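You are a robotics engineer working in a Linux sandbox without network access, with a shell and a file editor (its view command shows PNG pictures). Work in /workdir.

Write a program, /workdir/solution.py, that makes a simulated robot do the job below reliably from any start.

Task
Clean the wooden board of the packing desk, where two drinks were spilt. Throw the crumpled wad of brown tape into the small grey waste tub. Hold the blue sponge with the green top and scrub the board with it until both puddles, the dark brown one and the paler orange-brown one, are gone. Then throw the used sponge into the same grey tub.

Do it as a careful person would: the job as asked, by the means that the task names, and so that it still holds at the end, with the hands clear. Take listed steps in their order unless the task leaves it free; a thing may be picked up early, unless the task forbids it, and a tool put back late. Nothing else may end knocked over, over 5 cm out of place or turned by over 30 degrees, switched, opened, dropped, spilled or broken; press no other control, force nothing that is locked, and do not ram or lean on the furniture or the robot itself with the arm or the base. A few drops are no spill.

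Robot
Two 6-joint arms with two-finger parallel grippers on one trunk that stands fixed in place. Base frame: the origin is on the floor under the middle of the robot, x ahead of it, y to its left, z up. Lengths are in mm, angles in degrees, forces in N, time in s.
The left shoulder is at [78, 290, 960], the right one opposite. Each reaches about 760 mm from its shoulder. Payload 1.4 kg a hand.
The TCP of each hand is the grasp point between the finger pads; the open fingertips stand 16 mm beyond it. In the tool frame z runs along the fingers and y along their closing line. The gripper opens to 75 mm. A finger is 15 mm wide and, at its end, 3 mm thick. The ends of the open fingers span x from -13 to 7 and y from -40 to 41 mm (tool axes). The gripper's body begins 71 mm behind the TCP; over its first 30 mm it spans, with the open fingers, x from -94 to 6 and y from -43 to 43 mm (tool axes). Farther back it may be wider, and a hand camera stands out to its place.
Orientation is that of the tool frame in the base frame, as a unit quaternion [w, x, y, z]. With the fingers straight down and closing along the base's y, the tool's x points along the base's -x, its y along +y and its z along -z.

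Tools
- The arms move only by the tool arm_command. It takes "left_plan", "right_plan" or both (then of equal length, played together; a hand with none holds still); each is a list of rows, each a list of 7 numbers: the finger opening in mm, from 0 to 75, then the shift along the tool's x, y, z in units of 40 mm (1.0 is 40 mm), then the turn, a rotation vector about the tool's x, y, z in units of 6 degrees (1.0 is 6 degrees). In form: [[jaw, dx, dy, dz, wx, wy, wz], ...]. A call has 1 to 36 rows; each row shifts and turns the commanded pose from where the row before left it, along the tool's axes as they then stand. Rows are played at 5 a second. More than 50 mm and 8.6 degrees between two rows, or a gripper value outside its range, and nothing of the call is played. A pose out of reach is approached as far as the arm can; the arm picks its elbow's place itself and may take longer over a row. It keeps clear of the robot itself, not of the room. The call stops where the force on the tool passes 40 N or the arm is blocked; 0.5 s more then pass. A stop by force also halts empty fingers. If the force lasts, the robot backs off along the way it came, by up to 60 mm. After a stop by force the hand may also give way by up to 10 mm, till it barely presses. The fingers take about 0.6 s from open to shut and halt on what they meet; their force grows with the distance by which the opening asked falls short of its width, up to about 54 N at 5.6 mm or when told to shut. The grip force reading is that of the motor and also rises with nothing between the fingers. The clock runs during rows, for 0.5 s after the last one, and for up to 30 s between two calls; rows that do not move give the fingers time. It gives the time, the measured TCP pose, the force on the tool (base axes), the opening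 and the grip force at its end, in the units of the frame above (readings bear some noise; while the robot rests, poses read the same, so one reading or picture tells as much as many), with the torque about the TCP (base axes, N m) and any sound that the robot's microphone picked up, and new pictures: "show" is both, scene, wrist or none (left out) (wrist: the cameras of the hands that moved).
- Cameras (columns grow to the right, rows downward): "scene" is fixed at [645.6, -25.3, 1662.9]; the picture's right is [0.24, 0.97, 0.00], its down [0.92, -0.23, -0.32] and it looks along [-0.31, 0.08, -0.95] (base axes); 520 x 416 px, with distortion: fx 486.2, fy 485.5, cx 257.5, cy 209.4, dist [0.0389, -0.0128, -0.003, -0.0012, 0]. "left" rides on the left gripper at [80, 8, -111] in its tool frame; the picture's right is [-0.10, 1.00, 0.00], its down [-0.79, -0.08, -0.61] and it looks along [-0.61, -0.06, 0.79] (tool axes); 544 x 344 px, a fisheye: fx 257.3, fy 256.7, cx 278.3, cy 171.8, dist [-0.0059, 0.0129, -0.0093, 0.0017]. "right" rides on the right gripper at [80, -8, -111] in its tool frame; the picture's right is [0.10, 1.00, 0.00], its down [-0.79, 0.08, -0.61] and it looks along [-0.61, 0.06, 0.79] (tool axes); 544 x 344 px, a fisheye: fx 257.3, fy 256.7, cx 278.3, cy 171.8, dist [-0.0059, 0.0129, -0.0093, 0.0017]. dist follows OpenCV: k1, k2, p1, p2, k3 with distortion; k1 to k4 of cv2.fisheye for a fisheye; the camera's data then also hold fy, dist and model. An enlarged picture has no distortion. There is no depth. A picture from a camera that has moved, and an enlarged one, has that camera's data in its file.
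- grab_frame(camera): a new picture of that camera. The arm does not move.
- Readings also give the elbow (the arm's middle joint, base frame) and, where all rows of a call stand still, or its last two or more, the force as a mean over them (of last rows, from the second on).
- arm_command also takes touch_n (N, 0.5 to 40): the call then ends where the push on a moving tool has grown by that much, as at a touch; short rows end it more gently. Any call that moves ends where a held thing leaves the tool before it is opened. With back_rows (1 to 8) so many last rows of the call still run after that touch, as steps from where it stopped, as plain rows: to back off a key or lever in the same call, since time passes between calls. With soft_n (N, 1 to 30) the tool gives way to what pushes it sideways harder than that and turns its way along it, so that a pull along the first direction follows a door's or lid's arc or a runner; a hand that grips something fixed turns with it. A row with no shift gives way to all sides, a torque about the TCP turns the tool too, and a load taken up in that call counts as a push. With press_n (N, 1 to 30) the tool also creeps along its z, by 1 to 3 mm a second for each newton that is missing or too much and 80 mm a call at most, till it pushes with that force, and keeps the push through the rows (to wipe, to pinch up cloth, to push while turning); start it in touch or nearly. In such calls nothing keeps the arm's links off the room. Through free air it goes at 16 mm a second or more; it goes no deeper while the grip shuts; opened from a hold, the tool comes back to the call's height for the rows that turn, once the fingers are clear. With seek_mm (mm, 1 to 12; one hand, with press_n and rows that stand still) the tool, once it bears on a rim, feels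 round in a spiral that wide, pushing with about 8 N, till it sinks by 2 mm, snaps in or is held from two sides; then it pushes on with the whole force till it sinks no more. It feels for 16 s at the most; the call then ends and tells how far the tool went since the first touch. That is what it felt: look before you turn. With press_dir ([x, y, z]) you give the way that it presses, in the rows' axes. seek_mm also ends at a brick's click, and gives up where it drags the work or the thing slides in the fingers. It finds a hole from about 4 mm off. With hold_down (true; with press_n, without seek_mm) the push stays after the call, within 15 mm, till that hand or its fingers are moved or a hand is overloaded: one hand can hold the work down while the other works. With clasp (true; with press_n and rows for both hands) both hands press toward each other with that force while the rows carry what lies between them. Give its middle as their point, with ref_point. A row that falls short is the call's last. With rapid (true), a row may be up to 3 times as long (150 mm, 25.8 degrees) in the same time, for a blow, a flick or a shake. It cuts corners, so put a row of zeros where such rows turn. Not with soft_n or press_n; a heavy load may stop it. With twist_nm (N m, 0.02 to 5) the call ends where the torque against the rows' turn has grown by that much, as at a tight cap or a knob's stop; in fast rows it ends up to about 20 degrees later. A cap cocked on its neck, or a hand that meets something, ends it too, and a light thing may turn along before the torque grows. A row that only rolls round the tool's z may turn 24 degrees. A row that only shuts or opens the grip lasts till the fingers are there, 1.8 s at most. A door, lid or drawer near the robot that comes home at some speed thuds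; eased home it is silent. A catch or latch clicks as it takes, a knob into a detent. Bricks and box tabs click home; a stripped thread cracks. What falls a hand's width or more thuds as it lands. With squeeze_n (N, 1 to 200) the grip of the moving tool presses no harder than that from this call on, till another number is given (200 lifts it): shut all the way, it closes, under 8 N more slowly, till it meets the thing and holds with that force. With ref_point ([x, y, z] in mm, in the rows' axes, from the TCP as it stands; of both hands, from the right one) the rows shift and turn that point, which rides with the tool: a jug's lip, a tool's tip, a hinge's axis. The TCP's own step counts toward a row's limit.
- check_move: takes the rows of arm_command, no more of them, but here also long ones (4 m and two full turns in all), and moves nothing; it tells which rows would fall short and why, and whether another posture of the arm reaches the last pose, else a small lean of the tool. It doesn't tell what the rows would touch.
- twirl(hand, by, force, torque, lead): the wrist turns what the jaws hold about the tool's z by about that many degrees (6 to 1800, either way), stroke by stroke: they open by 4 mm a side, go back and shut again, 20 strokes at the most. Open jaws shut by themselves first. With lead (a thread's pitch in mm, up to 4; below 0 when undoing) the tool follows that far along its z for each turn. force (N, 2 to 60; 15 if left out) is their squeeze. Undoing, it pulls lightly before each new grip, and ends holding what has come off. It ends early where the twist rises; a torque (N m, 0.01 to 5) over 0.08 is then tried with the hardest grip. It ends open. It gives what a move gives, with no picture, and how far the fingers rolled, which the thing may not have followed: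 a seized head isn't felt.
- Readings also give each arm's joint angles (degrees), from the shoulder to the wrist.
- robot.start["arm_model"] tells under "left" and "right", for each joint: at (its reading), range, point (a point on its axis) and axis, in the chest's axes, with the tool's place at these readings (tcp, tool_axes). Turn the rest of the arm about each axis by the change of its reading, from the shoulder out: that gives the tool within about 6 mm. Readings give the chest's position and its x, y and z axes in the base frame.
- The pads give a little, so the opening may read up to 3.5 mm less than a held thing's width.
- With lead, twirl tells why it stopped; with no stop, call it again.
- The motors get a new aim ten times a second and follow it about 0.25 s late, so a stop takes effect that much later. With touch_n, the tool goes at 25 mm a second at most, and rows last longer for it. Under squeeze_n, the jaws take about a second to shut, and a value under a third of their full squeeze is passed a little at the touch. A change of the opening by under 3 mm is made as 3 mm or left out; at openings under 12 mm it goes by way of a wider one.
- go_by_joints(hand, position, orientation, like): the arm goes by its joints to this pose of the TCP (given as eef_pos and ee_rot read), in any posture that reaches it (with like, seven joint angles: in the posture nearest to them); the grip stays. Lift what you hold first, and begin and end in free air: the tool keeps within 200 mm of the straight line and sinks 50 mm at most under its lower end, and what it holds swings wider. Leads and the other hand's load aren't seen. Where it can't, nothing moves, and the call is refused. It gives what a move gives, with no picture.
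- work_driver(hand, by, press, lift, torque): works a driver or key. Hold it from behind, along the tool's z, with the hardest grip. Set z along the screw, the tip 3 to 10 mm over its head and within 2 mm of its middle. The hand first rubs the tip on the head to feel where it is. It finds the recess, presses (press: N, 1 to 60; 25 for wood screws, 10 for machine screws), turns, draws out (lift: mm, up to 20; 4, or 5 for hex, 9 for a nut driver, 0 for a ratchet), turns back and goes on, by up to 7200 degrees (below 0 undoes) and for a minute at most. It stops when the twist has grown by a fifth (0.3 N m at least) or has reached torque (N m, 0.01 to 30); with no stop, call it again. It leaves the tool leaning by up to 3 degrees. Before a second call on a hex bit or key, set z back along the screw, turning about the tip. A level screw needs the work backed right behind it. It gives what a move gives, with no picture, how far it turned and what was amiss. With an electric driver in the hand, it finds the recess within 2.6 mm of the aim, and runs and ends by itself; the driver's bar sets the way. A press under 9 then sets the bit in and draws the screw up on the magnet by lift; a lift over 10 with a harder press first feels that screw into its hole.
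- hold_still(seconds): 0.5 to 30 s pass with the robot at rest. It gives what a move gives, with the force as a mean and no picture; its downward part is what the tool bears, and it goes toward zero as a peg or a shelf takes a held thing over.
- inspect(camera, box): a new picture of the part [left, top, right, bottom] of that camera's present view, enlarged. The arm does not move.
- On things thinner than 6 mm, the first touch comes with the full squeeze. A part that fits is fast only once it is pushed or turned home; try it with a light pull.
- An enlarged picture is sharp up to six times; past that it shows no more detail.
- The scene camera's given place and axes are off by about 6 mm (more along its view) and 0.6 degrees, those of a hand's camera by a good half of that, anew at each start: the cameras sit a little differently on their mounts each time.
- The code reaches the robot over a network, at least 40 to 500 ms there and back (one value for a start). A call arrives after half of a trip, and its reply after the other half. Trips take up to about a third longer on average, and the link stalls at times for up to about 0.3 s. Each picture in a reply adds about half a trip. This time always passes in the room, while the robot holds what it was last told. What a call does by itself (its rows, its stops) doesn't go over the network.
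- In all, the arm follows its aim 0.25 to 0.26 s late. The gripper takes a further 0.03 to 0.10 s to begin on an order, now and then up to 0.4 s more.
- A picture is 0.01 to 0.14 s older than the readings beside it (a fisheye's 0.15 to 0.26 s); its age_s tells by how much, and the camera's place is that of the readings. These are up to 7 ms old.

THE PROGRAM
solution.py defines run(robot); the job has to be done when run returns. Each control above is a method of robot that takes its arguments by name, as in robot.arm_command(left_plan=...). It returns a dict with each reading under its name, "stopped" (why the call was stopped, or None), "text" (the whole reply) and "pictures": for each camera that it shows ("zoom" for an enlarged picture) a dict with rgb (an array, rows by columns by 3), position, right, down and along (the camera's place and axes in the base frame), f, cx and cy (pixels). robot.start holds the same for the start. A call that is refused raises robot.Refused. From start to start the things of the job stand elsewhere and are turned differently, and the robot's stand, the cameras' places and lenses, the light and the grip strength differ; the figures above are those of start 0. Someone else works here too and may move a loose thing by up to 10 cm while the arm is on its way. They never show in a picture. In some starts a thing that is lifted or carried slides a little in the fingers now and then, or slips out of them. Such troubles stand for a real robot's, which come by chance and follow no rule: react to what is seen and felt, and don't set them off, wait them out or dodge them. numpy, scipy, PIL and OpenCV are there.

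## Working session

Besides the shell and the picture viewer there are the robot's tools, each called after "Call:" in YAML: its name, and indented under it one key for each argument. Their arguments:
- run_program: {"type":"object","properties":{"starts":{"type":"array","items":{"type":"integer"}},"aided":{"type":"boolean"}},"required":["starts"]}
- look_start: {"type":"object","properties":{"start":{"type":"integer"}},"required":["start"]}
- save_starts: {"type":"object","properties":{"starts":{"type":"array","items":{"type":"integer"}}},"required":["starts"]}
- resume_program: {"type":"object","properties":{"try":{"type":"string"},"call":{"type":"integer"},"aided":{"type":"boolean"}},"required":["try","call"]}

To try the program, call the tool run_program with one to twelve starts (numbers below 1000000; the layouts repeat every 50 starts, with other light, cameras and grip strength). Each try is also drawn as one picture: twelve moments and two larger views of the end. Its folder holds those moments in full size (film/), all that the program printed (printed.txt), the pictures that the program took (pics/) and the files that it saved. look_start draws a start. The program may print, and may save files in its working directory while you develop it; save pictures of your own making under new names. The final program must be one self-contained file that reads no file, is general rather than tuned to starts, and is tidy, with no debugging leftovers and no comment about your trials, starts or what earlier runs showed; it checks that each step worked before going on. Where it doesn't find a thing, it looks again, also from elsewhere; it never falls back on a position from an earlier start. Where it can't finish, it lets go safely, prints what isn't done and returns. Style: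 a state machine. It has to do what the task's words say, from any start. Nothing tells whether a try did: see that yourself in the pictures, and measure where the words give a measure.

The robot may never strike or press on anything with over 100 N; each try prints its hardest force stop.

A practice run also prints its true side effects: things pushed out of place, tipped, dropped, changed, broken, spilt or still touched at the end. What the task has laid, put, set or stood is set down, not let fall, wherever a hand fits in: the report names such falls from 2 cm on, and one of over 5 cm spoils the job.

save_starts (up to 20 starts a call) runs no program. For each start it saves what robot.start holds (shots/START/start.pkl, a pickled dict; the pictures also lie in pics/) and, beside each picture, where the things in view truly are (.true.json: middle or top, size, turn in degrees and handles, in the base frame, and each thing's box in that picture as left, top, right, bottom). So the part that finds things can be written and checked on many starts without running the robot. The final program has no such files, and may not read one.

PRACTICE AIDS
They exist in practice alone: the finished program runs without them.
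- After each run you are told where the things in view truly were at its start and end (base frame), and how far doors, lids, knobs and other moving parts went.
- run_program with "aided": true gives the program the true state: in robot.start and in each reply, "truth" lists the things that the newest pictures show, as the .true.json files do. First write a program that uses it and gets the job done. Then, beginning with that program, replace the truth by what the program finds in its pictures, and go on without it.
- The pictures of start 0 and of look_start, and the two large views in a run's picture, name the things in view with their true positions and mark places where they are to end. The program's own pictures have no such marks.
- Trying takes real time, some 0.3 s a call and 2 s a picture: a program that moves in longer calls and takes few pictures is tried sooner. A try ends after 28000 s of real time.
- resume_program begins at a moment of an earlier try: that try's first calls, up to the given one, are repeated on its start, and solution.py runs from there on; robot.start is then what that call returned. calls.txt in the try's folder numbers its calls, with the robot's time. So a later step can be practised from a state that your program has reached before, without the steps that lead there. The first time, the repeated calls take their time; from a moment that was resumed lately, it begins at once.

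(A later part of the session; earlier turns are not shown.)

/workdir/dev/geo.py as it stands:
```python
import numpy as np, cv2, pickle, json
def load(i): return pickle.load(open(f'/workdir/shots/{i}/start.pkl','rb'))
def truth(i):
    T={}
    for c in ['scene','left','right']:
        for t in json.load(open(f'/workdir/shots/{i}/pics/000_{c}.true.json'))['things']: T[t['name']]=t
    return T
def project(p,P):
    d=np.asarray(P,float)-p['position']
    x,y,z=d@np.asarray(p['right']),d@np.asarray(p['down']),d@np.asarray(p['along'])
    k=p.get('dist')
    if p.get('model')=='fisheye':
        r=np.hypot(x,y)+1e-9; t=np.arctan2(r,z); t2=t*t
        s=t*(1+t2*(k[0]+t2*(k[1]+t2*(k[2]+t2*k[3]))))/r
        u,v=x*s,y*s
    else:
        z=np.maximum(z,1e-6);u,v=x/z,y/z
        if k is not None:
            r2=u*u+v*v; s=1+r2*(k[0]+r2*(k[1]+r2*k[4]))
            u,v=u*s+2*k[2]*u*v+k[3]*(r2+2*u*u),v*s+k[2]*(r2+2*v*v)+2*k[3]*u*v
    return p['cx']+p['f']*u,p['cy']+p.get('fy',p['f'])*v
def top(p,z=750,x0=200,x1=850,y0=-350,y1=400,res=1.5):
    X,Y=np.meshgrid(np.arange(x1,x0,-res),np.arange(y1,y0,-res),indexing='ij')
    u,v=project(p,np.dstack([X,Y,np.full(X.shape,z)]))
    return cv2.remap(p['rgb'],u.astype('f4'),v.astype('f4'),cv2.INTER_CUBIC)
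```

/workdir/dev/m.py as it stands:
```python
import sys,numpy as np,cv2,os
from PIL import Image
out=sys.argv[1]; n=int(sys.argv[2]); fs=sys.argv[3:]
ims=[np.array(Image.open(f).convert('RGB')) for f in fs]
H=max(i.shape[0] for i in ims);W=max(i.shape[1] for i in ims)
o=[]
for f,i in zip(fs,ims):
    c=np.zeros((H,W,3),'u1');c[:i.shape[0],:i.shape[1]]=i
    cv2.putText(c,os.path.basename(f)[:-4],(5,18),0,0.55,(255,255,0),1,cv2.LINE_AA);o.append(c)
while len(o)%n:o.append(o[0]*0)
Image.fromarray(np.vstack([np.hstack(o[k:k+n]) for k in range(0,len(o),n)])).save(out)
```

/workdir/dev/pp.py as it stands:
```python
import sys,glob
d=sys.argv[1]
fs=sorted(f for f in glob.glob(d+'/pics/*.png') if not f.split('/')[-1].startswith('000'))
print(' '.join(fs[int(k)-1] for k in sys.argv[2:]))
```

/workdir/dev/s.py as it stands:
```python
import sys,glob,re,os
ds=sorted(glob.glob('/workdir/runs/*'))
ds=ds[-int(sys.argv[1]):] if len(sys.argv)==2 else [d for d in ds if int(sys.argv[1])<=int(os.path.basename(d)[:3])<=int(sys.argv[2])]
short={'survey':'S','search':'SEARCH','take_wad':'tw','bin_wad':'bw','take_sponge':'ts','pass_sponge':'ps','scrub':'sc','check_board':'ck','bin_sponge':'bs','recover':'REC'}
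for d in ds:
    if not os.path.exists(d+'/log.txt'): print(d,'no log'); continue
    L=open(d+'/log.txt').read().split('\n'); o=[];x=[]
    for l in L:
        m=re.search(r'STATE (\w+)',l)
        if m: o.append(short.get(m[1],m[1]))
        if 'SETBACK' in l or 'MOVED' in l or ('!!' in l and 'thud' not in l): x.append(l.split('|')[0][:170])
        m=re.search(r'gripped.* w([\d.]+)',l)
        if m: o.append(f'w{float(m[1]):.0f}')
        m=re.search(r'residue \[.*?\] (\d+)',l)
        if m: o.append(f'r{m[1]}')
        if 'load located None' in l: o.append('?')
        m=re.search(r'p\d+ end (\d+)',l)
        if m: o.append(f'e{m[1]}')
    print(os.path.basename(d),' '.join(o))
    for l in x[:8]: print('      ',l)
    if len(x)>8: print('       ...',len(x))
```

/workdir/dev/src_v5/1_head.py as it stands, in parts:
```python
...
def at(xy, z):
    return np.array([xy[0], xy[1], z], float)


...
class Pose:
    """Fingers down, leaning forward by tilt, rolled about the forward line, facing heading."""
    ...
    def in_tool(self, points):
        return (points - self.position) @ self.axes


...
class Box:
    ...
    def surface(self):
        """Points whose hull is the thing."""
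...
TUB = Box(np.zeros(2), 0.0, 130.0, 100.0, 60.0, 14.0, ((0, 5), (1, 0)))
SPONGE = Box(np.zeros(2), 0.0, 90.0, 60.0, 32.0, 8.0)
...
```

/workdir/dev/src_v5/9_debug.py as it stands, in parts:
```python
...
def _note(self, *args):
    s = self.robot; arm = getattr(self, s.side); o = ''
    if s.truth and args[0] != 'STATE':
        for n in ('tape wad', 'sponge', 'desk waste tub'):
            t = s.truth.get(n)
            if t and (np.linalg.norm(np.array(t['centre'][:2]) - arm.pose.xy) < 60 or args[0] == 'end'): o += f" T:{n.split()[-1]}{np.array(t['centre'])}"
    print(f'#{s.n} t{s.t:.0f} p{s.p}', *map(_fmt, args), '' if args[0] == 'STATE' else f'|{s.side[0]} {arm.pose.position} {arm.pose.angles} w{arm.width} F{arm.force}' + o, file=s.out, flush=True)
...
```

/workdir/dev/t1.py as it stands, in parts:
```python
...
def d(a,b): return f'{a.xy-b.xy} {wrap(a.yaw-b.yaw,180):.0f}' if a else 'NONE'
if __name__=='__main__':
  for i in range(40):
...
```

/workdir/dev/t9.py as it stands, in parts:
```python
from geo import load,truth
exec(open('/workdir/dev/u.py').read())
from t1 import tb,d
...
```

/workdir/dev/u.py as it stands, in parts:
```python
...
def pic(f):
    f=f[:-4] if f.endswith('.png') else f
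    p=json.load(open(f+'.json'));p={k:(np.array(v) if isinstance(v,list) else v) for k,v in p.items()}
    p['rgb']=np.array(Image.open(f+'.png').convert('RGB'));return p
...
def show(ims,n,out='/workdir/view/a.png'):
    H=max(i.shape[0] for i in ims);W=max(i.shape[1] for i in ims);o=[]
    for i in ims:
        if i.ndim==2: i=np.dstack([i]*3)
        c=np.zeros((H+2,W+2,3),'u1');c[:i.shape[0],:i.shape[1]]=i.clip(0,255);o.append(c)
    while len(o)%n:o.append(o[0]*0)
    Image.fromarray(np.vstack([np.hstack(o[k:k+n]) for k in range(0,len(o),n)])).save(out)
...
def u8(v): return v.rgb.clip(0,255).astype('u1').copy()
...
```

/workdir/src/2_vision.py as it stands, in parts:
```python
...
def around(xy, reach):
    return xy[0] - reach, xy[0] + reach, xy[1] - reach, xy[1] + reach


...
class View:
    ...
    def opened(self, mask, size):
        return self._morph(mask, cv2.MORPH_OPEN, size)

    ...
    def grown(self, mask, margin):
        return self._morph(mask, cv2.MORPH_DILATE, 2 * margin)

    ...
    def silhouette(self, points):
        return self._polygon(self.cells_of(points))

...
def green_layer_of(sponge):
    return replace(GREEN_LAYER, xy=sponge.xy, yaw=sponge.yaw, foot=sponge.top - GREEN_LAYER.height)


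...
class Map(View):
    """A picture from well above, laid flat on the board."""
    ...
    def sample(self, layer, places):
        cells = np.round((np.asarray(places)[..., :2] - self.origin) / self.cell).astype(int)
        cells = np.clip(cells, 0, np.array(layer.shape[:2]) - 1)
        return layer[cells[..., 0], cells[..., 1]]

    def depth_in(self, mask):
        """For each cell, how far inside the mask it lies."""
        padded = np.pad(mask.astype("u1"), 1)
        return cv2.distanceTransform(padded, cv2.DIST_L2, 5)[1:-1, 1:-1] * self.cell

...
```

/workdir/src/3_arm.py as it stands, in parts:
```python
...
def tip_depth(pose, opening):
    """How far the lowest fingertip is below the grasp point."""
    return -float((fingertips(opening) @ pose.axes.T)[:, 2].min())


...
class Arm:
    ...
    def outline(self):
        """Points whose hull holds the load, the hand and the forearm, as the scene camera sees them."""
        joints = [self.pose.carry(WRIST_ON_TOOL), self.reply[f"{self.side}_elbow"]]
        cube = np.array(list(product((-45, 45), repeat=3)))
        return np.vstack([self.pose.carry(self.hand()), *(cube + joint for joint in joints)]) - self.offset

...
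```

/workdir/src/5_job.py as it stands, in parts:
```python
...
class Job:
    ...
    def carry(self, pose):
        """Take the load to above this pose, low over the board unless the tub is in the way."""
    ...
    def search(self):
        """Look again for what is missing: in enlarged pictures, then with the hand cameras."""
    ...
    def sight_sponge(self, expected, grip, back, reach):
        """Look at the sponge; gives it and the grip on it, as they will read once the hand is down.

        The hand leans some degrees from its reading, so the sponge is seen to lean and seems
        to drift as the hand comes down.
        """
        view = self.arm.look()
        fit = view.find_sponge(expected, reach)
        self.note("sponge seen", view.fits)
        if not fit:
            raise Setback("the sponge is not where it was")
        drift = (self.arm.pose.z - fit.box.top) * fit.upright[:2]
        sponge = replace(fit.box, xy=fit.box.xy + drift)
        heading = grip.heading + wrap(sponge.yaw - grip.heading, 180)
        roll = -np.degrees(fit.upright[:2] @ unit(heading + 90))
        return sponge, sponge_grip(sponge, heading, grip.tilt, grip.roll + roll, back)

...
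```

```bash
cd /workdir && python3 dev/s.py 12 && cat > dev/ends.py <<'E'
import sys,glob,os
exec(open('/workdir/dev/u.py').read())
ds=sorted(glob.glob('/workdir/runs/*'))
ds=[d for d in ds if int(sys.argv[1])<=int(os.path.basename(d)[:3])<=int(sys.argv[-1])]
ims=[]
for d in ds:
    f=sorted(glob.glob(d+'/pics/*_scene.png'))[-1]
    v=Map(pic(f),(280,800,-260,300),1.7)
    im=u8(v);cv2.putText(im,os.path.basename(d),(4,14),0,0.45,(255,255,0),1);ims.append(im)
show(ims,4)
E
python3 dev/ends.py 27
```

```text
027_start10 S tw w25 bw S ts ps w34 S ts w29 sc sc ck r0 r0 bs S e0 e0
027_start11 S tw w25 bw bw S ts ps w35 S ts w31 sc ? sc ck r0 r185 sc ck r0 r0 bs ? S e0 e0
       #27 t42 p6 TUB MOVED 
027_start12 S tw w26 bw S ts w31 sc sc ck r0 r0 bs S e0 e0
027_start13 S tw w24 bw S ts ps w34 S ts w34 sc sc ck r14 r0 sc sc ck r0 r0 bs S e0 e0
       #135 t286 p31 TUB MOVED 
027_start14 S tw w25 bw S ts ps w36 S ts w31 sc sc ck r0 r0 bs S e0 e0
027_start15 S tw w25 bw S ts ps w35 S ts w33 sc sc ck r0 r0 bs S e0 e0
027_start26 S tw w25 bw S ts w29 sc sc ck r0 r373 sc ck r0 r0 bs bs S e0 e0
       #134 t288 p33 TUB MOVED 
027_start35 S tw w24 bw S ts ps w34 S ts w34 sc sc ? ck r0 r0 bs S e0 e0
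027_start37 S tw w23 bw S ts ps w34 S ts w32 sc sc ck r0 r0 bs S e0 e0
027_start39 S tw w25 bw S ts w34 sc sc ck r0 r0 bs S e0 e0
027_start7 S tw w25 bw S ts w32 sc sc ck r0 r0 bs S e0 e0
027_start9 S tw w25 bw S ts ps w31 S ts w31 sc sc ? ck r92 r323 sc sc ? ck r0 r0 bs ? S e0 e0
```

View /workdir/view/a.png

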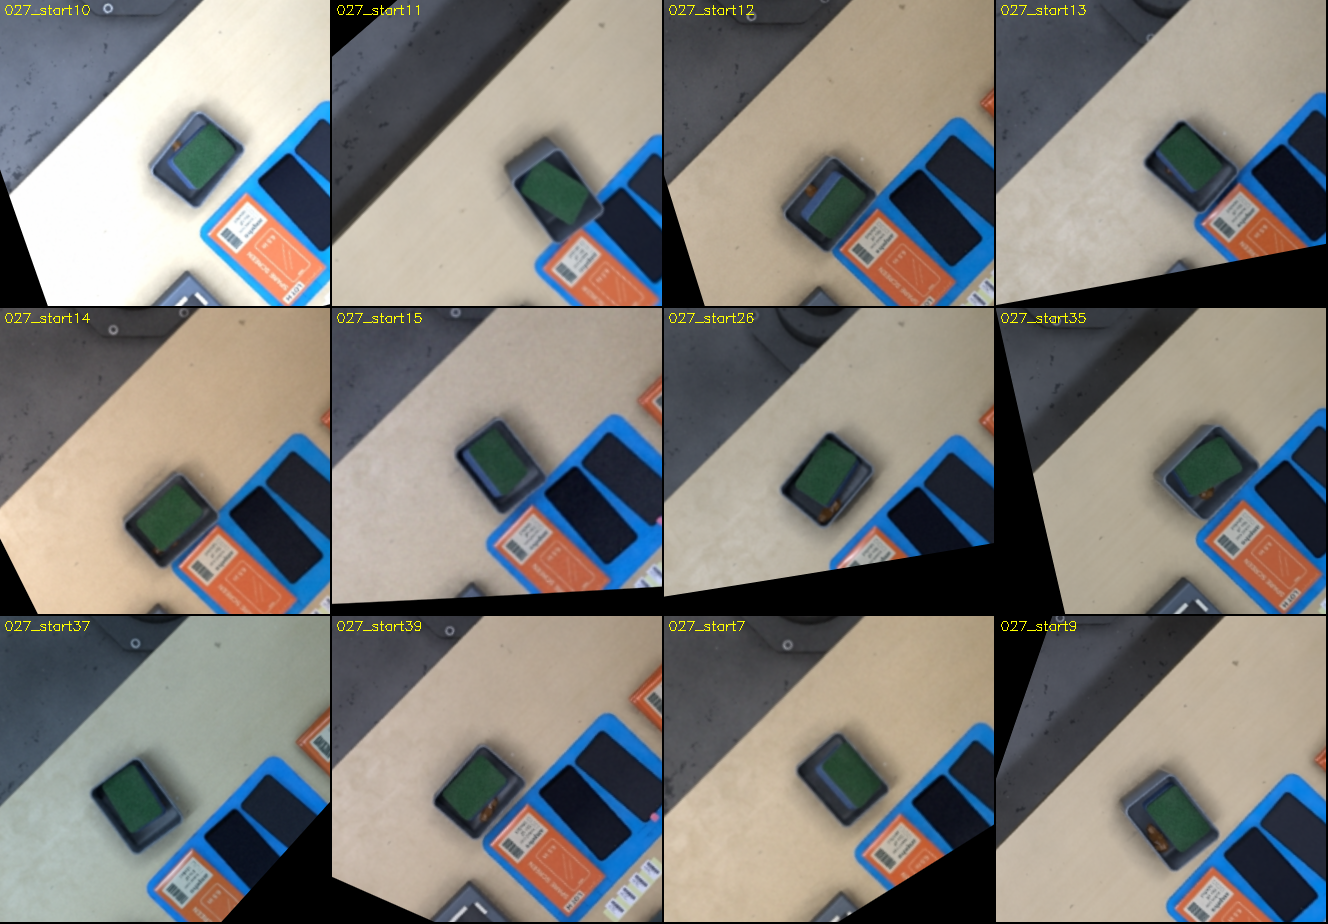

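```bash
cd /workdir && ls runs/027_start10/pics/*.png | grep -e scene -e zoom | xargs -n1 basename | tr '\n' ' '; python3 dev/m.py view/a.png 5 $(ls runs/027_start10/pics/*.png | grep -e scene -e zoom | sed -n '1,2p;7,9p;14,30p'); python3 - <<'E'
from PIL import Image
im=Image.open('/workdir/view/a.png');print(im.size);im.resize((1500,int(im.size[1]*1500/im.size[0]))).save('/workdir/view/a.png')
E
```

```text
000_scene.png 002_scene.png 032_scene.png 038_scene.png 039_zoom.png 076_scene.png 077_zoom.png 078_zoom.png 079_zoom.png 101_scene.png 102_zoom.png 105_scene.png 106_zoom.png 129_scene.png 130_zoom.png 132_scene.png 133_zoom.png 153_zoom.png 157_zoom.png 160_scene.png 161_zoom.png 163_scene.png 164_zoom.png 166_scene.png 167_zoom.png 172_scene.png 173_zoom.png 174_zoom.png 175_zoom.png (2600, 2085)
```

View /workdir/view/a.png

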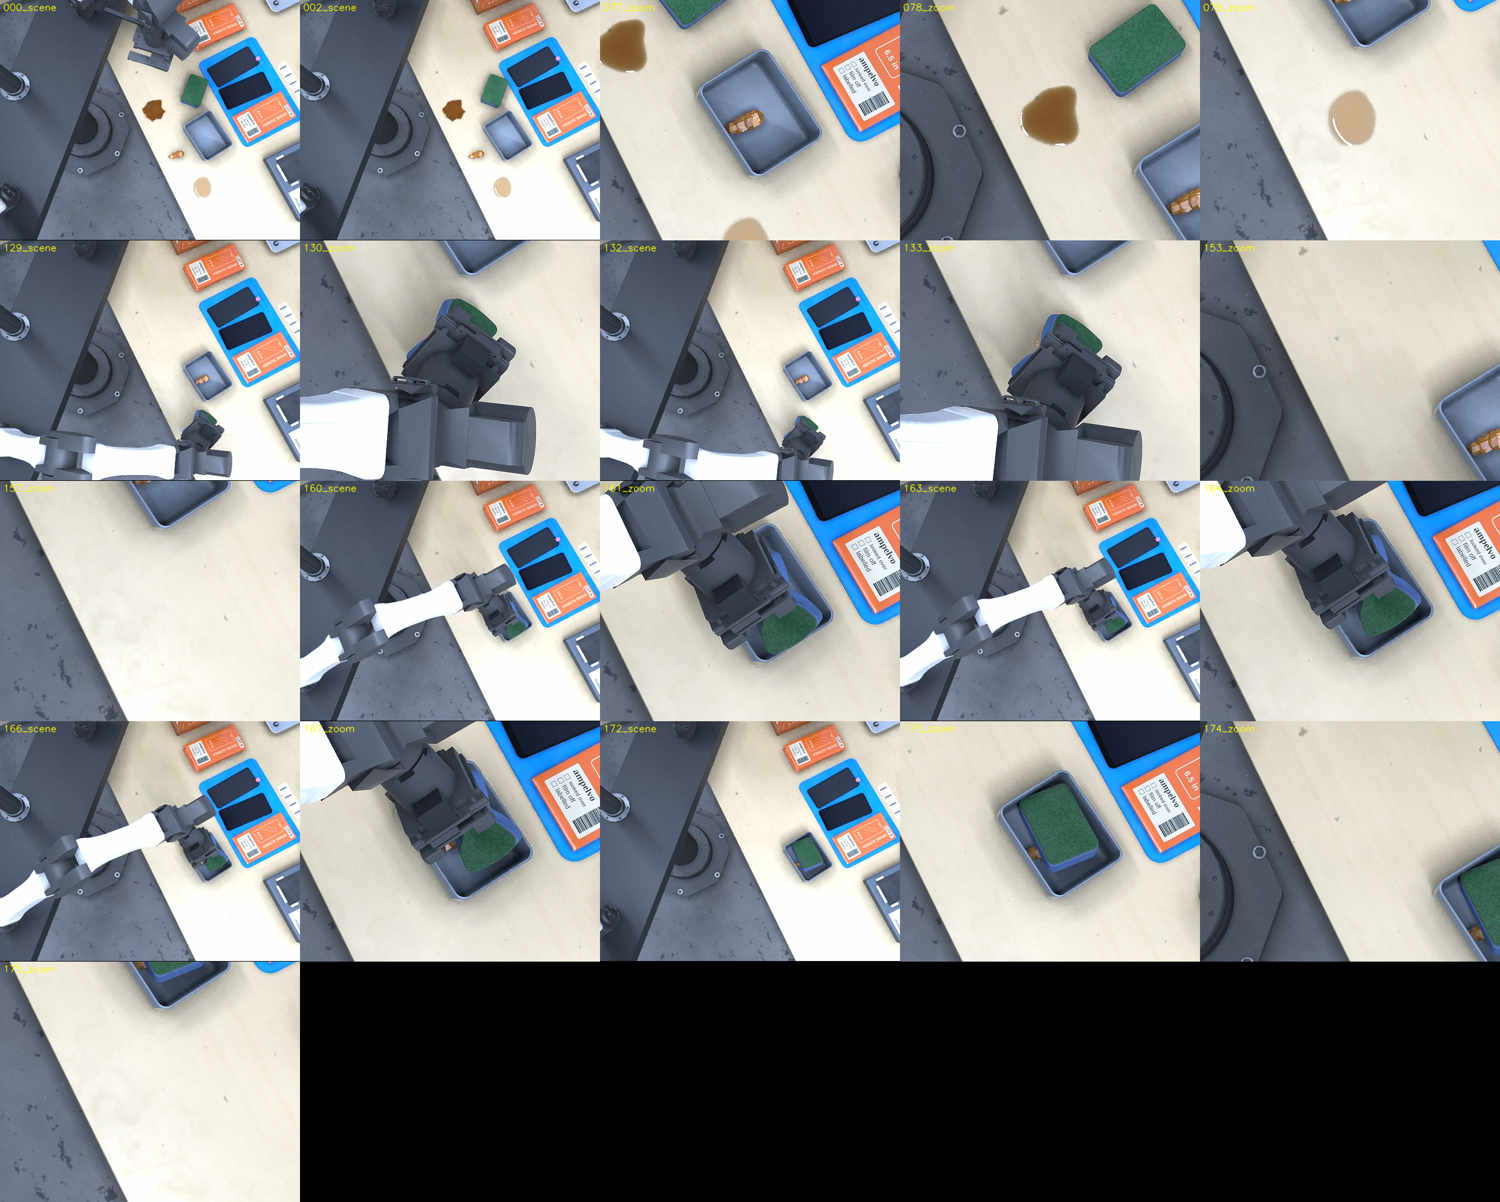

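```bash
cd /workdir && for s in 13 26; do grep -v "^   td" runs/027_start$s/log.txt | awk '/STATE scrub/{p=1} p' | cut -c1-210 | head -32; echo; done; grep -B6 -A4 MOVED runs/027_start11/log.txt | cut -c1-200
```

```text
#82 t152 p18 STATE scrub 
#86 t157 p20 load located [-16.2   0.8] [ 24.9 -15.6 -11. ] |r [346.7  79.5 789.5] [ 5.3 39.9 -2.9] w32.9 F[ 0.5  0.5 -2.5] T:sponge[348.  90. 781.]
#90 t160 p22 load located [-2.8  1.1] [  8.7 -14.8 -11. ] |r [343.4  77.7 794.7] [ 4.9 40.2 -2.8] w32.9 F[ 2.6  2.5 -1.6] T:sponge[347.  88. 787.]
#95 t167 p22 down [344.1  97.9] Pose([361.2  82.5 767.9] [ 4.5 46.  -2.4]) 11 [28.  80.2] |r [347.3  85.9 767. ] [ 4.5 42.3 -1.7] w33.1 F[-2.4 -3.6  6.8] T:sponge[349.  96. 766.]
#98 t179 p23 rubbed 19.54 |r [351.7  81.6 766. ] [ 4.1 43.4 -2.4] w33.1 F[-3.3 -8.7  6.7] T:sponge[356.  90. 766.]
#100 t191 p23 rubbed 19.44 |r [358.2  99.4 765.9] [ 3.9 44.9  1.3] w33.1 F[2.6 5.9 2.4] T:sponge[361. 111. 767.]
#102 t202 p23 rubbed 19.34 |r [350.6  80.8 765.8] [ 4.3 43.  -2.3] w33.1 F[-3.5 -7.7  5.3] T:sponge[354.  89. 766.]
#104 t213 p23 rubbed 19.84 |r [357.4  99.8 766.3] [ 3.8 44.9  1.5] w33.1 F[3.6 6.  1.9] T:sponge[362. 110. 767.]
#105 t215 p23 STATE scrub 
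#110 t222 p25 load located [2.2 7. ] [  5.9 -13.7 -11. ] |r [553.2 -92.7 806.9] [-27.4  41.3  -1.7] w32.9 F[0.  0.8 1.6] T:sponge[560. -91. 801.]
#113 t224 p27 load located [-2.2  2. ] [  8.1  -6.7 -11. ] |r [552.  -90.9 800.5] [-27.3  40.8  -2.4] w32.9 F[-6.  -3.4  0.4] T:sponge[560. -91. 796.]
#117 t230 p27 down [565.3 -91.1] Pose([570.9 -98.2 767.9] [-27.5  46.   -2.4]) 12 [67.7 66.5] |r [560.5 -86.5 766.5] [-27.5  42.2  -1.2] w33.1 F[-3.4 -1.6  6.1] T:sponge[566. -87. 767.]
#120 t241 p28 rubbed 22.02 |r [570.5 -97.6 765.7] [-28.7  44.1  -1.3] w33.1 F[-6.4 -5.8  5.2] T:sponge[ 579. -102.  767.]
#122 t250 p28 rubbed 22.22 |r [579.9 -75.8 765.9] [-27.6  44.5   3.5] w33.1 F[9.5 4.8 0.2] T:sponge[589. -76. 767.]
#124 t260 p28 rubbed 22.72 |r [568.2 -97.5 766.4] [-28.5  43.9  -1.3] w33.1 F[ 0.1 -2.   4.4] T:sponge[ 576. -101.  767.]
#126 t270 p28 rubbed 22.02 |r [578.3 -75.2 765.7] [-27.4  44.2   3.6] w33.1 F[10.3  4.5  0.4] T:sponge[588. -75. 767.]
#127 t271 p28 STATE check_board 
#130 t276 p29 residue [344.1  97.9] 14 [332.3  65.9] |r [561.8 -90.  858.7] [22.1 44.6  0.1] w32.9 F[ 6.2  3.3 -1.1] T:sponge[566. -82. 858.]
#133 t282 p30 residue [565.3 -91.1] 0  |r [350.1 207.3 870. ] [59.9 46.   0.1] w32.9 F[-0.3 -1.5  1.2] T:sponge[346. 224. 867.]
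#133 t282 p30 STATE scrub 
#135 t286 p31 TUB MOVED |r [329.4  56.2 793.1] [24.1 40.1 -2.7] w32.9 F[-0.5 -0.1 -0.5] T:sponge[329.  70. 788.]
#138 t291 p32 STATE scrub 
#141 t294 p34 load located [  3.9 -14.4] [  5.9  -4.8 -11. ] |r [330.5  56.4 791.6] [24.1 40.  -2.6] w32.9 F[ 0.3 -0.9 -2.1] T:sponge[330.  70. 786.]
#145 t297 p36 load located [-0.8  0.5] [  9.8 -19.2 -11. ] |r [333.4  39.8 793.4] [23.2 40.2 -2.9] w32.9 F[ 2.7  6.1 -3.2] T:sponge[334.  53. 788.]
#150 t304 p36 down [332.3  65.9] Pose([351.8  47.6 767.9] [23.3 46.  -2.4]) 12 [39.7 73.7] |r [338.8  46.1 764. ] [23.3 42.3 -1.5] w33.1 F[-2.6 -3.6  7.8] T:sponge[339.  59. 766.]
#153 t317 p37 rubbed 16.60 |r [351.   45.7 765.3] [22.  44.4 -2. ] w33.1 F[ 1.8 -1.3  3.6] T:sponge[356.  56. 767.]
#155 t328 p37 rubbed 16.40 |r [348.8  60.6 765.1] [23.2 45.2  0.8] w33.1 F[ 3.1  6.2 -0.9] T:sponge[351.  75. 767.]
#157 t340 p37 rubbed 16.80 |r [352.4  43.8 765.5] [22.1 44.3 -2. ] w33.1 F[ 0.7 -2.1  4.8] T:sponge[357.  54. 767.]
#159 t352 p37 rubbed 16.10 |r [348.6  59.2 764.8] [23.1 45.1  0.6] w33.1 F[2.5 4.6 0.6] T:sponge[350.  74. 767.]
#160 t353 p37 STATE check_board 
#163 t359 p38 residue [344.1  97.9] 0  |r [561.7 -92.  866.9] [22.3 46.  -0.1] w32.9 F[-7.8 -2.3 -0.9] T:sponge[567. -84. 867.]
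#165 t364 p39 residue [565.3 -91.1] 0  |r [351.8 206.7 869.3] [59.8 46.2 -0.1] w32.9 F[ 0.8  0.7 -0.4] T:sponge[348. 223. 865.]

#51 t87 p13 STATE scrub 
#55 t92 p15 load located [  3.1 -13.6] [-18.2  16.1   8.2] |r [376.8  47.8 814. ] [59.6 40.9  2.6] w26.9 F[-1.8 -0.5 -2. ] T:sponge[384.  50. 790.]
#59 t94 p17 load located [0.7 0.7] [-15.1   2.5   8.2] |r [381.4  34.5 815.3] [59.5 40.8  2.6] w26.9 F[ 2.5  3.1 -1.8] T:sponge[388.  36. 791.]
#64 t100 p17 down [405.1  44.3] Pose([390.8  49.3 790.6] [59.9 46.7  2.7]) 12 [78.4 70.5] |r [388.1  40.  783.8] [59.8 43.6  2.1] w27.2 F[-2.7 -1.9  7.7] T:sponge[395.  41. 767.]
#67 t112 p18 rubbed 18.89 |r [406.7  43.7 786.4] [59.5 46.6 -0.2] w27.0 F[5.6 2.4 1.2] T:sponge[420.  44. 768.]
#69 t123 p18 rubbed 18.99 |r [391.6  56.4 786.5] [61.6 47.1  2.7] w27.0 F[2.3 5.4 0.6] T:sponge[398.  63. 768.]
#71 t133 p18 rubbed 18.89 |r [408.6  45.4 786.4] [59.3 47.  -0.4] w27.0 F[5.6 1.8 1.6] T:sponge[422.  46. 768.]
#73 t144 p18 rubbed 18.99 |r [390.5  57.9 786.5] [61.5 47.   2.6] w27.0 F[1.5 5.7 0.9] T:sponge[398.  64. 768.]
#74 t145 p18 STATE scrub 
#79 t152 p20 load located [-16.7  -6.2] [-14.4   3.2   8.2] |r [ 594.8 -134.1  827.6] [-34.3  41.9   3.4] w26.8 F[0.5 0.2 1.7] T:sponge[ 600. -141.  805.]
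#82 t154 p22 load located [-1.1 -1.2] [-31.2  -3.    8.2] |r [ 572.9 -143.3  808.7] [-34.5  40.8   1.3] w26.8 F[ 9.5  5.5 -2.9] T:sponge[ 579. -151.  788.]
#87 t160 p22 down [ 625.6 -148.3] Pose([ 592.7 -152.6  790.6] [-35.   46.7   2.7]) 12 [63.1 69.1] |r [ 582.6 -139.2  786.3] [-34.6  42.6   4.1] w27.0 F[-4.8 -0.7  5.5] T:sponge[ 587. -147.  768.]
#90 t171 p23 rubbed 17.51 |r [ 588.6 -152.2  786.9] [-36.   44.4   4. ] w27.0 F[-2.  -3.6  3.5] T:sponge[ 595. -165.  768.]
#92 t180 p23 rubbed 17.71 |r [ 600.7 -137.4  787.1] [-35.2  44.8   7.8] w27.0 F[7.8 2.5 1.5] T:sponge[ 610. -147.  768.]
#94 t189 p23 rubbed 17.41 |r [ 589.1 -153.8  786.8] [-36.1  44.8   3.6] w27.0 F[-1.6 -4.3  2. ] T:sponge[ 596. -168.  768.]
#96 t198 p23 rubbed 17.51 |r [ 599.5 -137.3  786.9] [-35.1  44.7   7.6] w27.0 F[ 2.2 -1.2  3.1] T:sponge[ 609. -147.  768.]
#97 t200 p23 STATE check_board 
#100 t204 p24 residue [405.1  44.3] 0  |r [ 621.5 -147.7  873.1] [15.  46.5 -0.1] w25.7 F[-8.4 -2.   0.3] T:sponge[ 631. -148.  852.]
#102 t210 p25 residue [ 625.6 -148.3] 373 [ 624.5 -124.5] |r [360.5 205.3 875.6] [59.1 47.  -0.1] w25.7 F[-3.6 -8.2 -0.2] T:sponge[374. 207. 847.]
#102 t210 p25 STATE scrub 
#106 t217 p27 load located [12.1 23.1] [-32.3  -4.1   8.2] |r [ 579.2 -122.5  829.1] [-32.3  42.1   3.3] w25.7 F[3.2 2.6 1.2] T:sponge[ 585. -130.  806.]
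#111 t221 p29 load located [-1.1  3.5] [-20.2  18.9   8.2] |r [ 591.6 -102.4  830.3] [-32.5  42.    3.2] w25.7 F[5.8 3.5 0.6] T:sponge[ 598. -114.  806.]
#115 t227 p29 down [ 624.5 -124.5] Pose([ 605.  -110.8  790.6] [-32.7  46.7   2.7]) 12 [56.3 47.1] |r [ 596.9 -101.5  784.6] [-32.8  43.1   3.8] w26.0 F[-7.5 -2.7  7.4] T:sponge[ 602. -111.  767.]
#118 t238 p30 rubbed 23.67 |r [ 609.1 -107.5  784.8] [-33.9  45.8   4.8] w26.0 F[6.2 2.7 2.2] T:sponge[ 618. -121.  767.]
#120 t249 p30 rubbed 22.37 |r [602.4 -97.2 783.5] [-32.7  44.9   4.2] w26.0 F[5.6 3.9 5.3] T:sponge[ 608. -106.  767.]
#122 t259 p30 rubbed 23.57 |r [ 610.4 -107.4  784.7] [-33.9  45.9   4.9] w26.0 F[7.2 2.2 3. ] T:sponge[ 619. -121.  767.]
#124 t270 p30 rubbed 22.07 |r [603.  -97.7 783.2] [-32.6  44.9   4. ] w26.0 F[5.3 4.7 4.5] T:sponge[ 608. -107.  767.]
#125 t271 p30 STATE check_board 
#128 t276 p31 residue [405.1  44.3] 0  |r [ 623.3 -147.9  865.4] [14.8 45.7 -0. ] w25.7 F[ 1.1  1.3 -1.3] T:sponge[ 633. -149.  843.]
#131 t282 p32 residue [ 625.6 -148.3] 0  |r [361.3 207.1 876.1] [59.3 47.  -0.4] w25.7 F[-2.9 -6.6 -0.7] T:sponge[375. 209. 848.]
#131 t282 p32 STATE bin_sponge 
#131 t282 p32 drop Pose([552.4  27.7 872.2] [-41.3  46.7  24. ]) |r [361.3 207.1 876.1] [59.3 47.  -0.4] w25.7 F[-2.9 -6.6 -0.7] T:sponge[375. 209. 848.]

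#17 t28 p4 wad seen Box([509.6 -19.8] yaw -81 foot 750.4) |r [508.6 -17.6 805.4] [96.8 34.7 -0.8] w57.1 F[-1.2 -0.5  2.1] T:wad[512. -11. 760.]
#19 t30 p4 down Pose([509.6 -19.8 770.5] [96.9 35.   0. ]) |r [511.2 -19.7 771.4] [96.7 34.7 -0.6] w57.1 F[-2.5 -0.3  2.6] T:wad[512. -11. 760.]
#21 t33 p4 pressed |r [511.5 -19.5 768.4] [96.7 34.9 -0.6] w36.2 F[-1.1  0.   4.4] T:wad[512. -11. 760.]
#23 t35 p5 gripped |r [509.3 -19.2 768.2] [96.8 35.4  0.1] w24.8 F[ 1.6 -1.4  4.6] T:wad[510. -11. 760.]
#23 t35 p5 STATE bin_wad 
#23 t35 p5 drop Pose([588.2  83.3 843.8] [36.  51.4  0. ]) |r [509.3 -19.2 768.2] [96.8 35.4  0.1] w24.8 F[ 1.6 -1.4  4.6] T:wad[510. -11. 760.]
#27 t42 p6 TUB MOVED |r [590.7  84.1 849.7] [36.1 51.9 -0.1] w24.8 F[2.9 1.7 0.9] T:wad[599.  88. 843.] T:tub[595.  90. 780.]
#30 t46 p7 STATE bin_wad 
#30 t46 p7 drop Pose([587.6  82.7 843.8] [36.  51.4  0. ]) |r [420.7  99.3 859.2] [47.9 35.  -0.1] w24.8 F[ 6.7  6.2 -1.5] T:wad[427. 104. 849.]
#34 t52 p8 release Pose([587.6  82.7 843.8] [36.  51.4  0. ]) |r [588.1  84.7 849.3] [36. 52.  0.] w24.8 F[ 0.6 -0.3  1.4] T:wad[594.  91. 843.] T:tub[595.  90. 780.]
#37 t62 p8 let go |r [586.2  81.4 884.4] [36.1 50.2  0.1] w0.0 F[ 0.4  0.  -1. ] T:wad[628. 107. 764.] T:tub[595.  90. 780.]
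```

```bash
cd /workdir && python3 dev/m.py view/a.png 4 $(python3 dev/pp.py runs/027_start26 15 20 22 27) $(python3 dev/pp.py runs/026_start31 20 23 30 44) $(python3 dev/pp.py runs/027_start11 6) $(grep -h "load located None" runs/027_start9/log.txt | sed 's/.* p\([0-9]*\) .*/\1/' | xargs python3 dev/pp.py runs/027_start9) ; python3 - <<'E'
from PIL import Image
im=Image.open('/workdir/view/a.png');print(im.size);im.resize((1500,int(im.size[1]*1500/im.size[0]))).save('/workdir/view/a.png')
E
```

```text
(2080, 1251)
```

View /workdir/view/a.png

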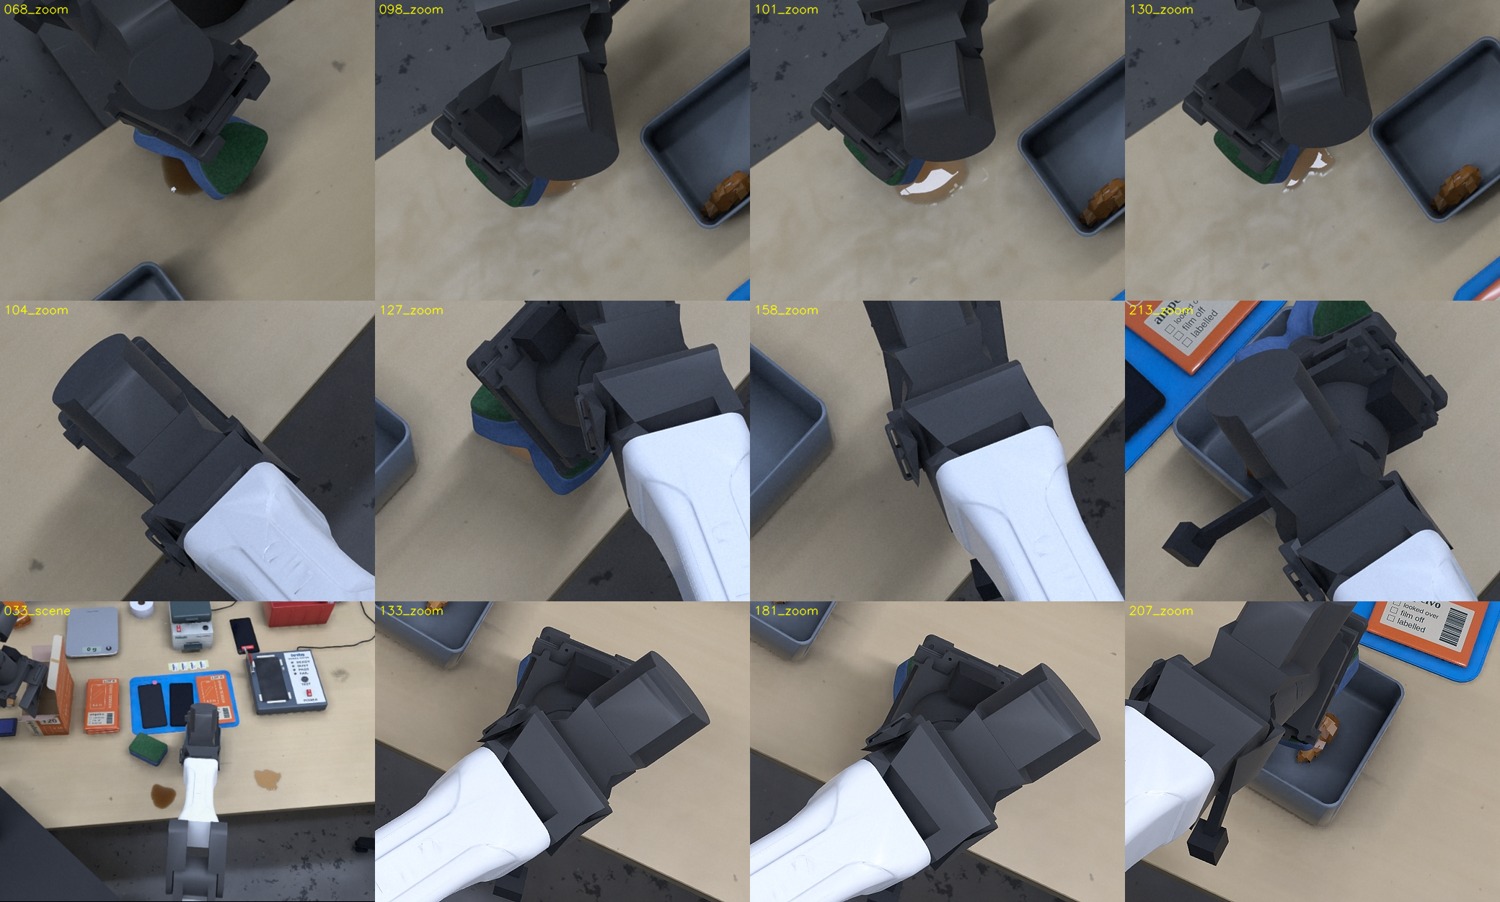

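```bash
cd /workdir/dev && cat > loads.py <<'E'
exec(open('/workdir/dev/u.py').read())
import re,pickle
from geo import truth
def nums(s): return np.array([float(x) for x in re.findall(r'-?\d+\.?\d*',s)])
def dataset(lo=26,hi=999):
  out=[]
  for d in sorted(glob.glob('/workdir/runs/*')):
    if not lo<=int(os.path.basename(d)[:3])<=hi or not os.path.exists(d+'/log.txt'): continue
    fs=sorted(f for f in glob.glob(d+'/pics/*.png') if not f.split('/')[-1].startswith('000'))
    L=open(d+'/log.txt').read().split('\n'); seen=None; first=None; err=None
    wood=Map(pic(d+'/pics/000_scene')).wood_colour
    st=int(d.split('start')[1])%50
    for l in L:
        if '|' not in l: continue
        head,tail=l.split('|')[0],l.split('|')[-1]
        m=re.match(r'[rl] \[(.*?)\] \[(.*?)\] w([\d.]+)',tail)
        if not m: continue
        pose=Pose(nums(m[1]),*nums(m[2])); p=int(re.search(r' p(\d+) ',head)[1])
        if ' survey ' in head:
            b=re.findall(r'Box\(\[(.*?)\] yaw (-?\d+)',head); tub=replace(TUB,xy=nums(b[0][0]),yaw=float(b[0][1]))
            sv=[f for f in fs[:p] if 'scene' in f][-1]
            if err is None:
                tj=json.load(open(d+'/pics/000_scene.true.json')) if os.path.exists(d+'/pics/000_scene.true.json') else None
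                T={t['name']:t for t in (tj if isinstance(tj,list) else tj.get('things',[]))} if tj else truth(st)
                err=tub.xy-np.array(T['desk waste tub']['centre'][:2])
        if 'sponge seen' in head and 'Box' in head:
            b=re.search(r'Box\(\[(.*?)\] yaw (-?\d+)',head); seen=(nums(b[1]),float(b[2]))
        if 'gripped' in head and seen:
            sp=replace(SPONGE,xy=seen[0],yaw=seen[1],foot=pose.z-tip_depth(pose,75)-12)
            load=pose.in_tool(sp.surface()); top=pose.in_tool(green_layer_of(sp).surface()); first=None
        if 'load located' in head and 'T:sponge' in tail:
            a=re.findall(r'\[(.*?)\]',head); off=nums(a[-1]); ch=nums(a[0]) if len(a)>1 else np.zeros(2)
            if first is None: first=off
            ts=nums(re.search(r'T:sponge\[(.*?)\]',tail)[1])
            out.append(dict(run=os.path.basename(d),f=fs[p-1],pose=pose,load=load,top=top,off=off,first=first,ch=ch,wood=wood,survey=sv,tub=tub,
                want=pose.carry(load).mean(axis=0)[:2]-(ts[:2]+err),true=ts))
  return out
if __name__=='__main__':
    D=dataset(); pickle.dump(None,open('/tmp/x','wb'))
    e0=np.array([r['first'][:2]-r['want'] for r in D]); e1=np.array([r['off'][:2]+r['ch']-r['want'] for r in D])
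    n0,n1=np.linalg.norm(e0,axis=1),np.linalg.norm(e1,axis=1)
    print(len(D),'const',np.percentile(n0,[50,75,90,97,100]),'located',np.percentile(n1,[50,75,90,97,100]))
    for run in sorted({r['run'] for r in D}):
        print(run,' '.join(f"{a:.0f}/{b:.0f}{'d' if abs(r['pose'].roll)>9 else ''}" for r,a,b in zip(D,n0,n1) if r['run']==run))
E
ls ../runs/027_start26/pics | head -8; python3 loads.py
```

```text
000_left.json
000_left.png
000_right.json
000_right.png
000_scene.json
000_scene.png
004_scene.json
004_scene.png
132 const [ 9.15 12.38 14.63 20.12 23.26] located [ 5.23  8.07 18.74 25.3  29.02]
026_start0 10/4 12/5 17/4 19/5 15/3 15/3 12/3
026_start17 11/3 11/3 9/5 10/6d 14/6d 14/6d
026_start21 5/4 5/4 7/4 9/3 5/5 5/4
026_start22 2/4 19/3 20/3 3/8d 7/9d 7/9d
026_start25 13/6 13/5 7/2 7/2 13/6 14/6 16/4d 17/4d
026_start31 5/5 11/15 11/14 5/22 13/12 14/13 13/14 12/6d 14/2d 15/2d
026_start37 12/4 14/3 12/4
026_start8 11/1 11/0 1/15 1/17 9/5 9/5 12/5 10/5 10/6d 13/7d 13/8d
027_start10 6/4 7/4 13/4 12/5 5/5d 8/6d 9/6d
027_start11 10/10 8/11 11/11 12/22 12/21 12/24
027_start12 5/20 3/19 8/4 9/6 4/6d 5/6d 5/6d
027_start13 15/4 17/5 21/4 23/3 13/4 14/4 11/5
027_start14 4/2 4/3 4/11 3/11 6/2d 6/4d 8/3d
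027_start15 5/5 4/5 5/1 5/5 5/5
027_start26 7/7 7/7 5/28 5/29 5/4 9/5 6/3d
027_start35 7/3 10/3 7/14 12/4d 11/4d
027_start37 11/5 12/5 8/5 12/6 11/6
027_start39 2/9 2/8 21/9 23/9 4/7d 8/7d 8/7d
027_start7 6/4 6/5 6/3 9/4 9/5 9/6
027_start9 7/25 8/24 10/28 9/23 12/27 11/23
```

```bash
cd /workdir/dev && cat > t11.py <<'E'
from loads import *
D=dataset()
from scipy.signal import fftconvolve
V={}
for r in D:
    p=dict(pic(r['f']),wood_colour=r['wood']); r['view']=Map(p,around(r['pose'].xy-r['off'][:2],110),1.0)
    if r['survey'] not in V: V[r['survey']]=Map(dict(pic(r['survey']),wood_colour=r['wood']))
    r['before']=V[r['survey']]
def est(r,off,wg=1,wb=1,ww=0.3,wt=1,prior=0.3,grow=2,shrink=6,dbg=False):
    v=r['view'];pose=r['pose']
    whole=v.silhouette(pose.carry(r['load'])-off); top=v.silhouette(pose.carry(r['top'])-off)
    green=v.opened(v.green,3); blue=v.opened(v.blue,3)&~r['before'].sample(r['before'].grown(r['before'].blue&~r['before'].grown(r['before'].green,25),25),v.xy)
    bare=v.opened(v.wood,3)
    c=np.array(whole.shape)//2
    def corr(a,b): return fftconvolve(a.astype(float),b[::-1,::-1].astype(float),'full')[a.shape[0]-1-45:a.shape[0]+45,a.shape[1]-1-45:a.shape[1]+45]
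    face=v.silhouette(pose.carry(r['top'][len(r['top'])//2:])-off)
    score=wg*corr(green,v.grown(top,grow))+wb*corr(blue,v.grown(whole,grow))-ww*corr(bare,v.depth_in(whole)>shrink)-wt*corr(blue,v.depth_in(face)>shrink)
    sh=np.dstack(np.meshgrid(np.arange(-45,46),np.arange(-45,46),indexing='ij'))
    score-=prior*(sh**2).sum(axis=2)
    s=sh.reshape(-1,2)[score.argmax()]
    if dbg:
        im=u8(v);outline(im,whole,(255,255,0));outline(im,np.roll(whole,s,(0,1)),(255,0,0));outline(im,v.silhouette(pose.carry(r['load'])-at(r['want'],off[2])),(0,255,0));outline(im,blue,(0,255,255));outline(im,green,(255,0,255));return im
    return off[:2]-s*0.93
def ev(**k):
    e=np.array([est(r,r['first'],**k)-r['want'] for r in D]);n=np.linalg.norm(e,axis=1)
    print(k,np.percentile(n,[50,75,90,97,100]).round(1),np.sqrt((n**2).mean()).round(2));return n
if __name__=='__main__':
  for k in [{},dict(prior=0.1),dict(prior=1),dict(ww=1),dict(ww=0),dict(wt=0),dict(wb=0,wt=0),dict(grow=1),dict(grow=4),dict(shrink=3),dict(shrink=10),dict(wt=0.3)]: n=ev(**k)
  n=ev();idx=np.argsort(-n)[:24:2]
  show([cv2.resize(est(D[i],D[i]['first'],dbg=True),None,fx=1.5,fy=1.5) for i in idx],4);print([(D[i]['run'],round(n[i])) for i in idx])
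E
python3 t11.py
```

```text
{} [ 3.2  4.6  5.8  9.  12. ] 4.23
{'prior': 0.1} [ 3.5  4.7  5.8  9.8 12.5] 4.31
{'prior': 1} [ 2.8  4.6  6.5  9.  11.6] 4.13
{'ww': 1} [ 3.2  4.5  5.8  9.  12. ] 4.18
{'ww': 0} [ 3.3  4.7  5.9  9.8 12. ] 4.27
{'wt': 0} [ 3.2  4.5  5.9  8.8 11.6] 4.11
{'wb': 0, 'wt': 0} [ 3.3  4.5  6.4  8.6 11.6] 4.15
{'grow': 1} [ 3.9  5.   6.5  8.9 12.3] 4.59
{'grow': 4} [ 3.   5.   6.6  9.  11.7] 4.24
{'shrink': 3} [ 3.4  4.6  6.2  8.1 12.8] 4.26
{'shrink': 10} [ 3.   4.4  6.1  9.  11.6] 4.12
{'wt': 0.3} [ 2.9  4.5  5.7  9.  11.6] 4.06
{} [ 3.2  4.6  5.8  9.  12. ] 4.23
[('026_start31', 12), ('027_start9', 10), ('027_start12', 9), ('027_start12', 8), ('026_start31', 7), ('027_start39', 7), ('026_start8', 6), ('027_start39', 6), ('026_start25', 6), ('027_start9', 5), ('026_start31', 5), ('026_start31', 5)]
```

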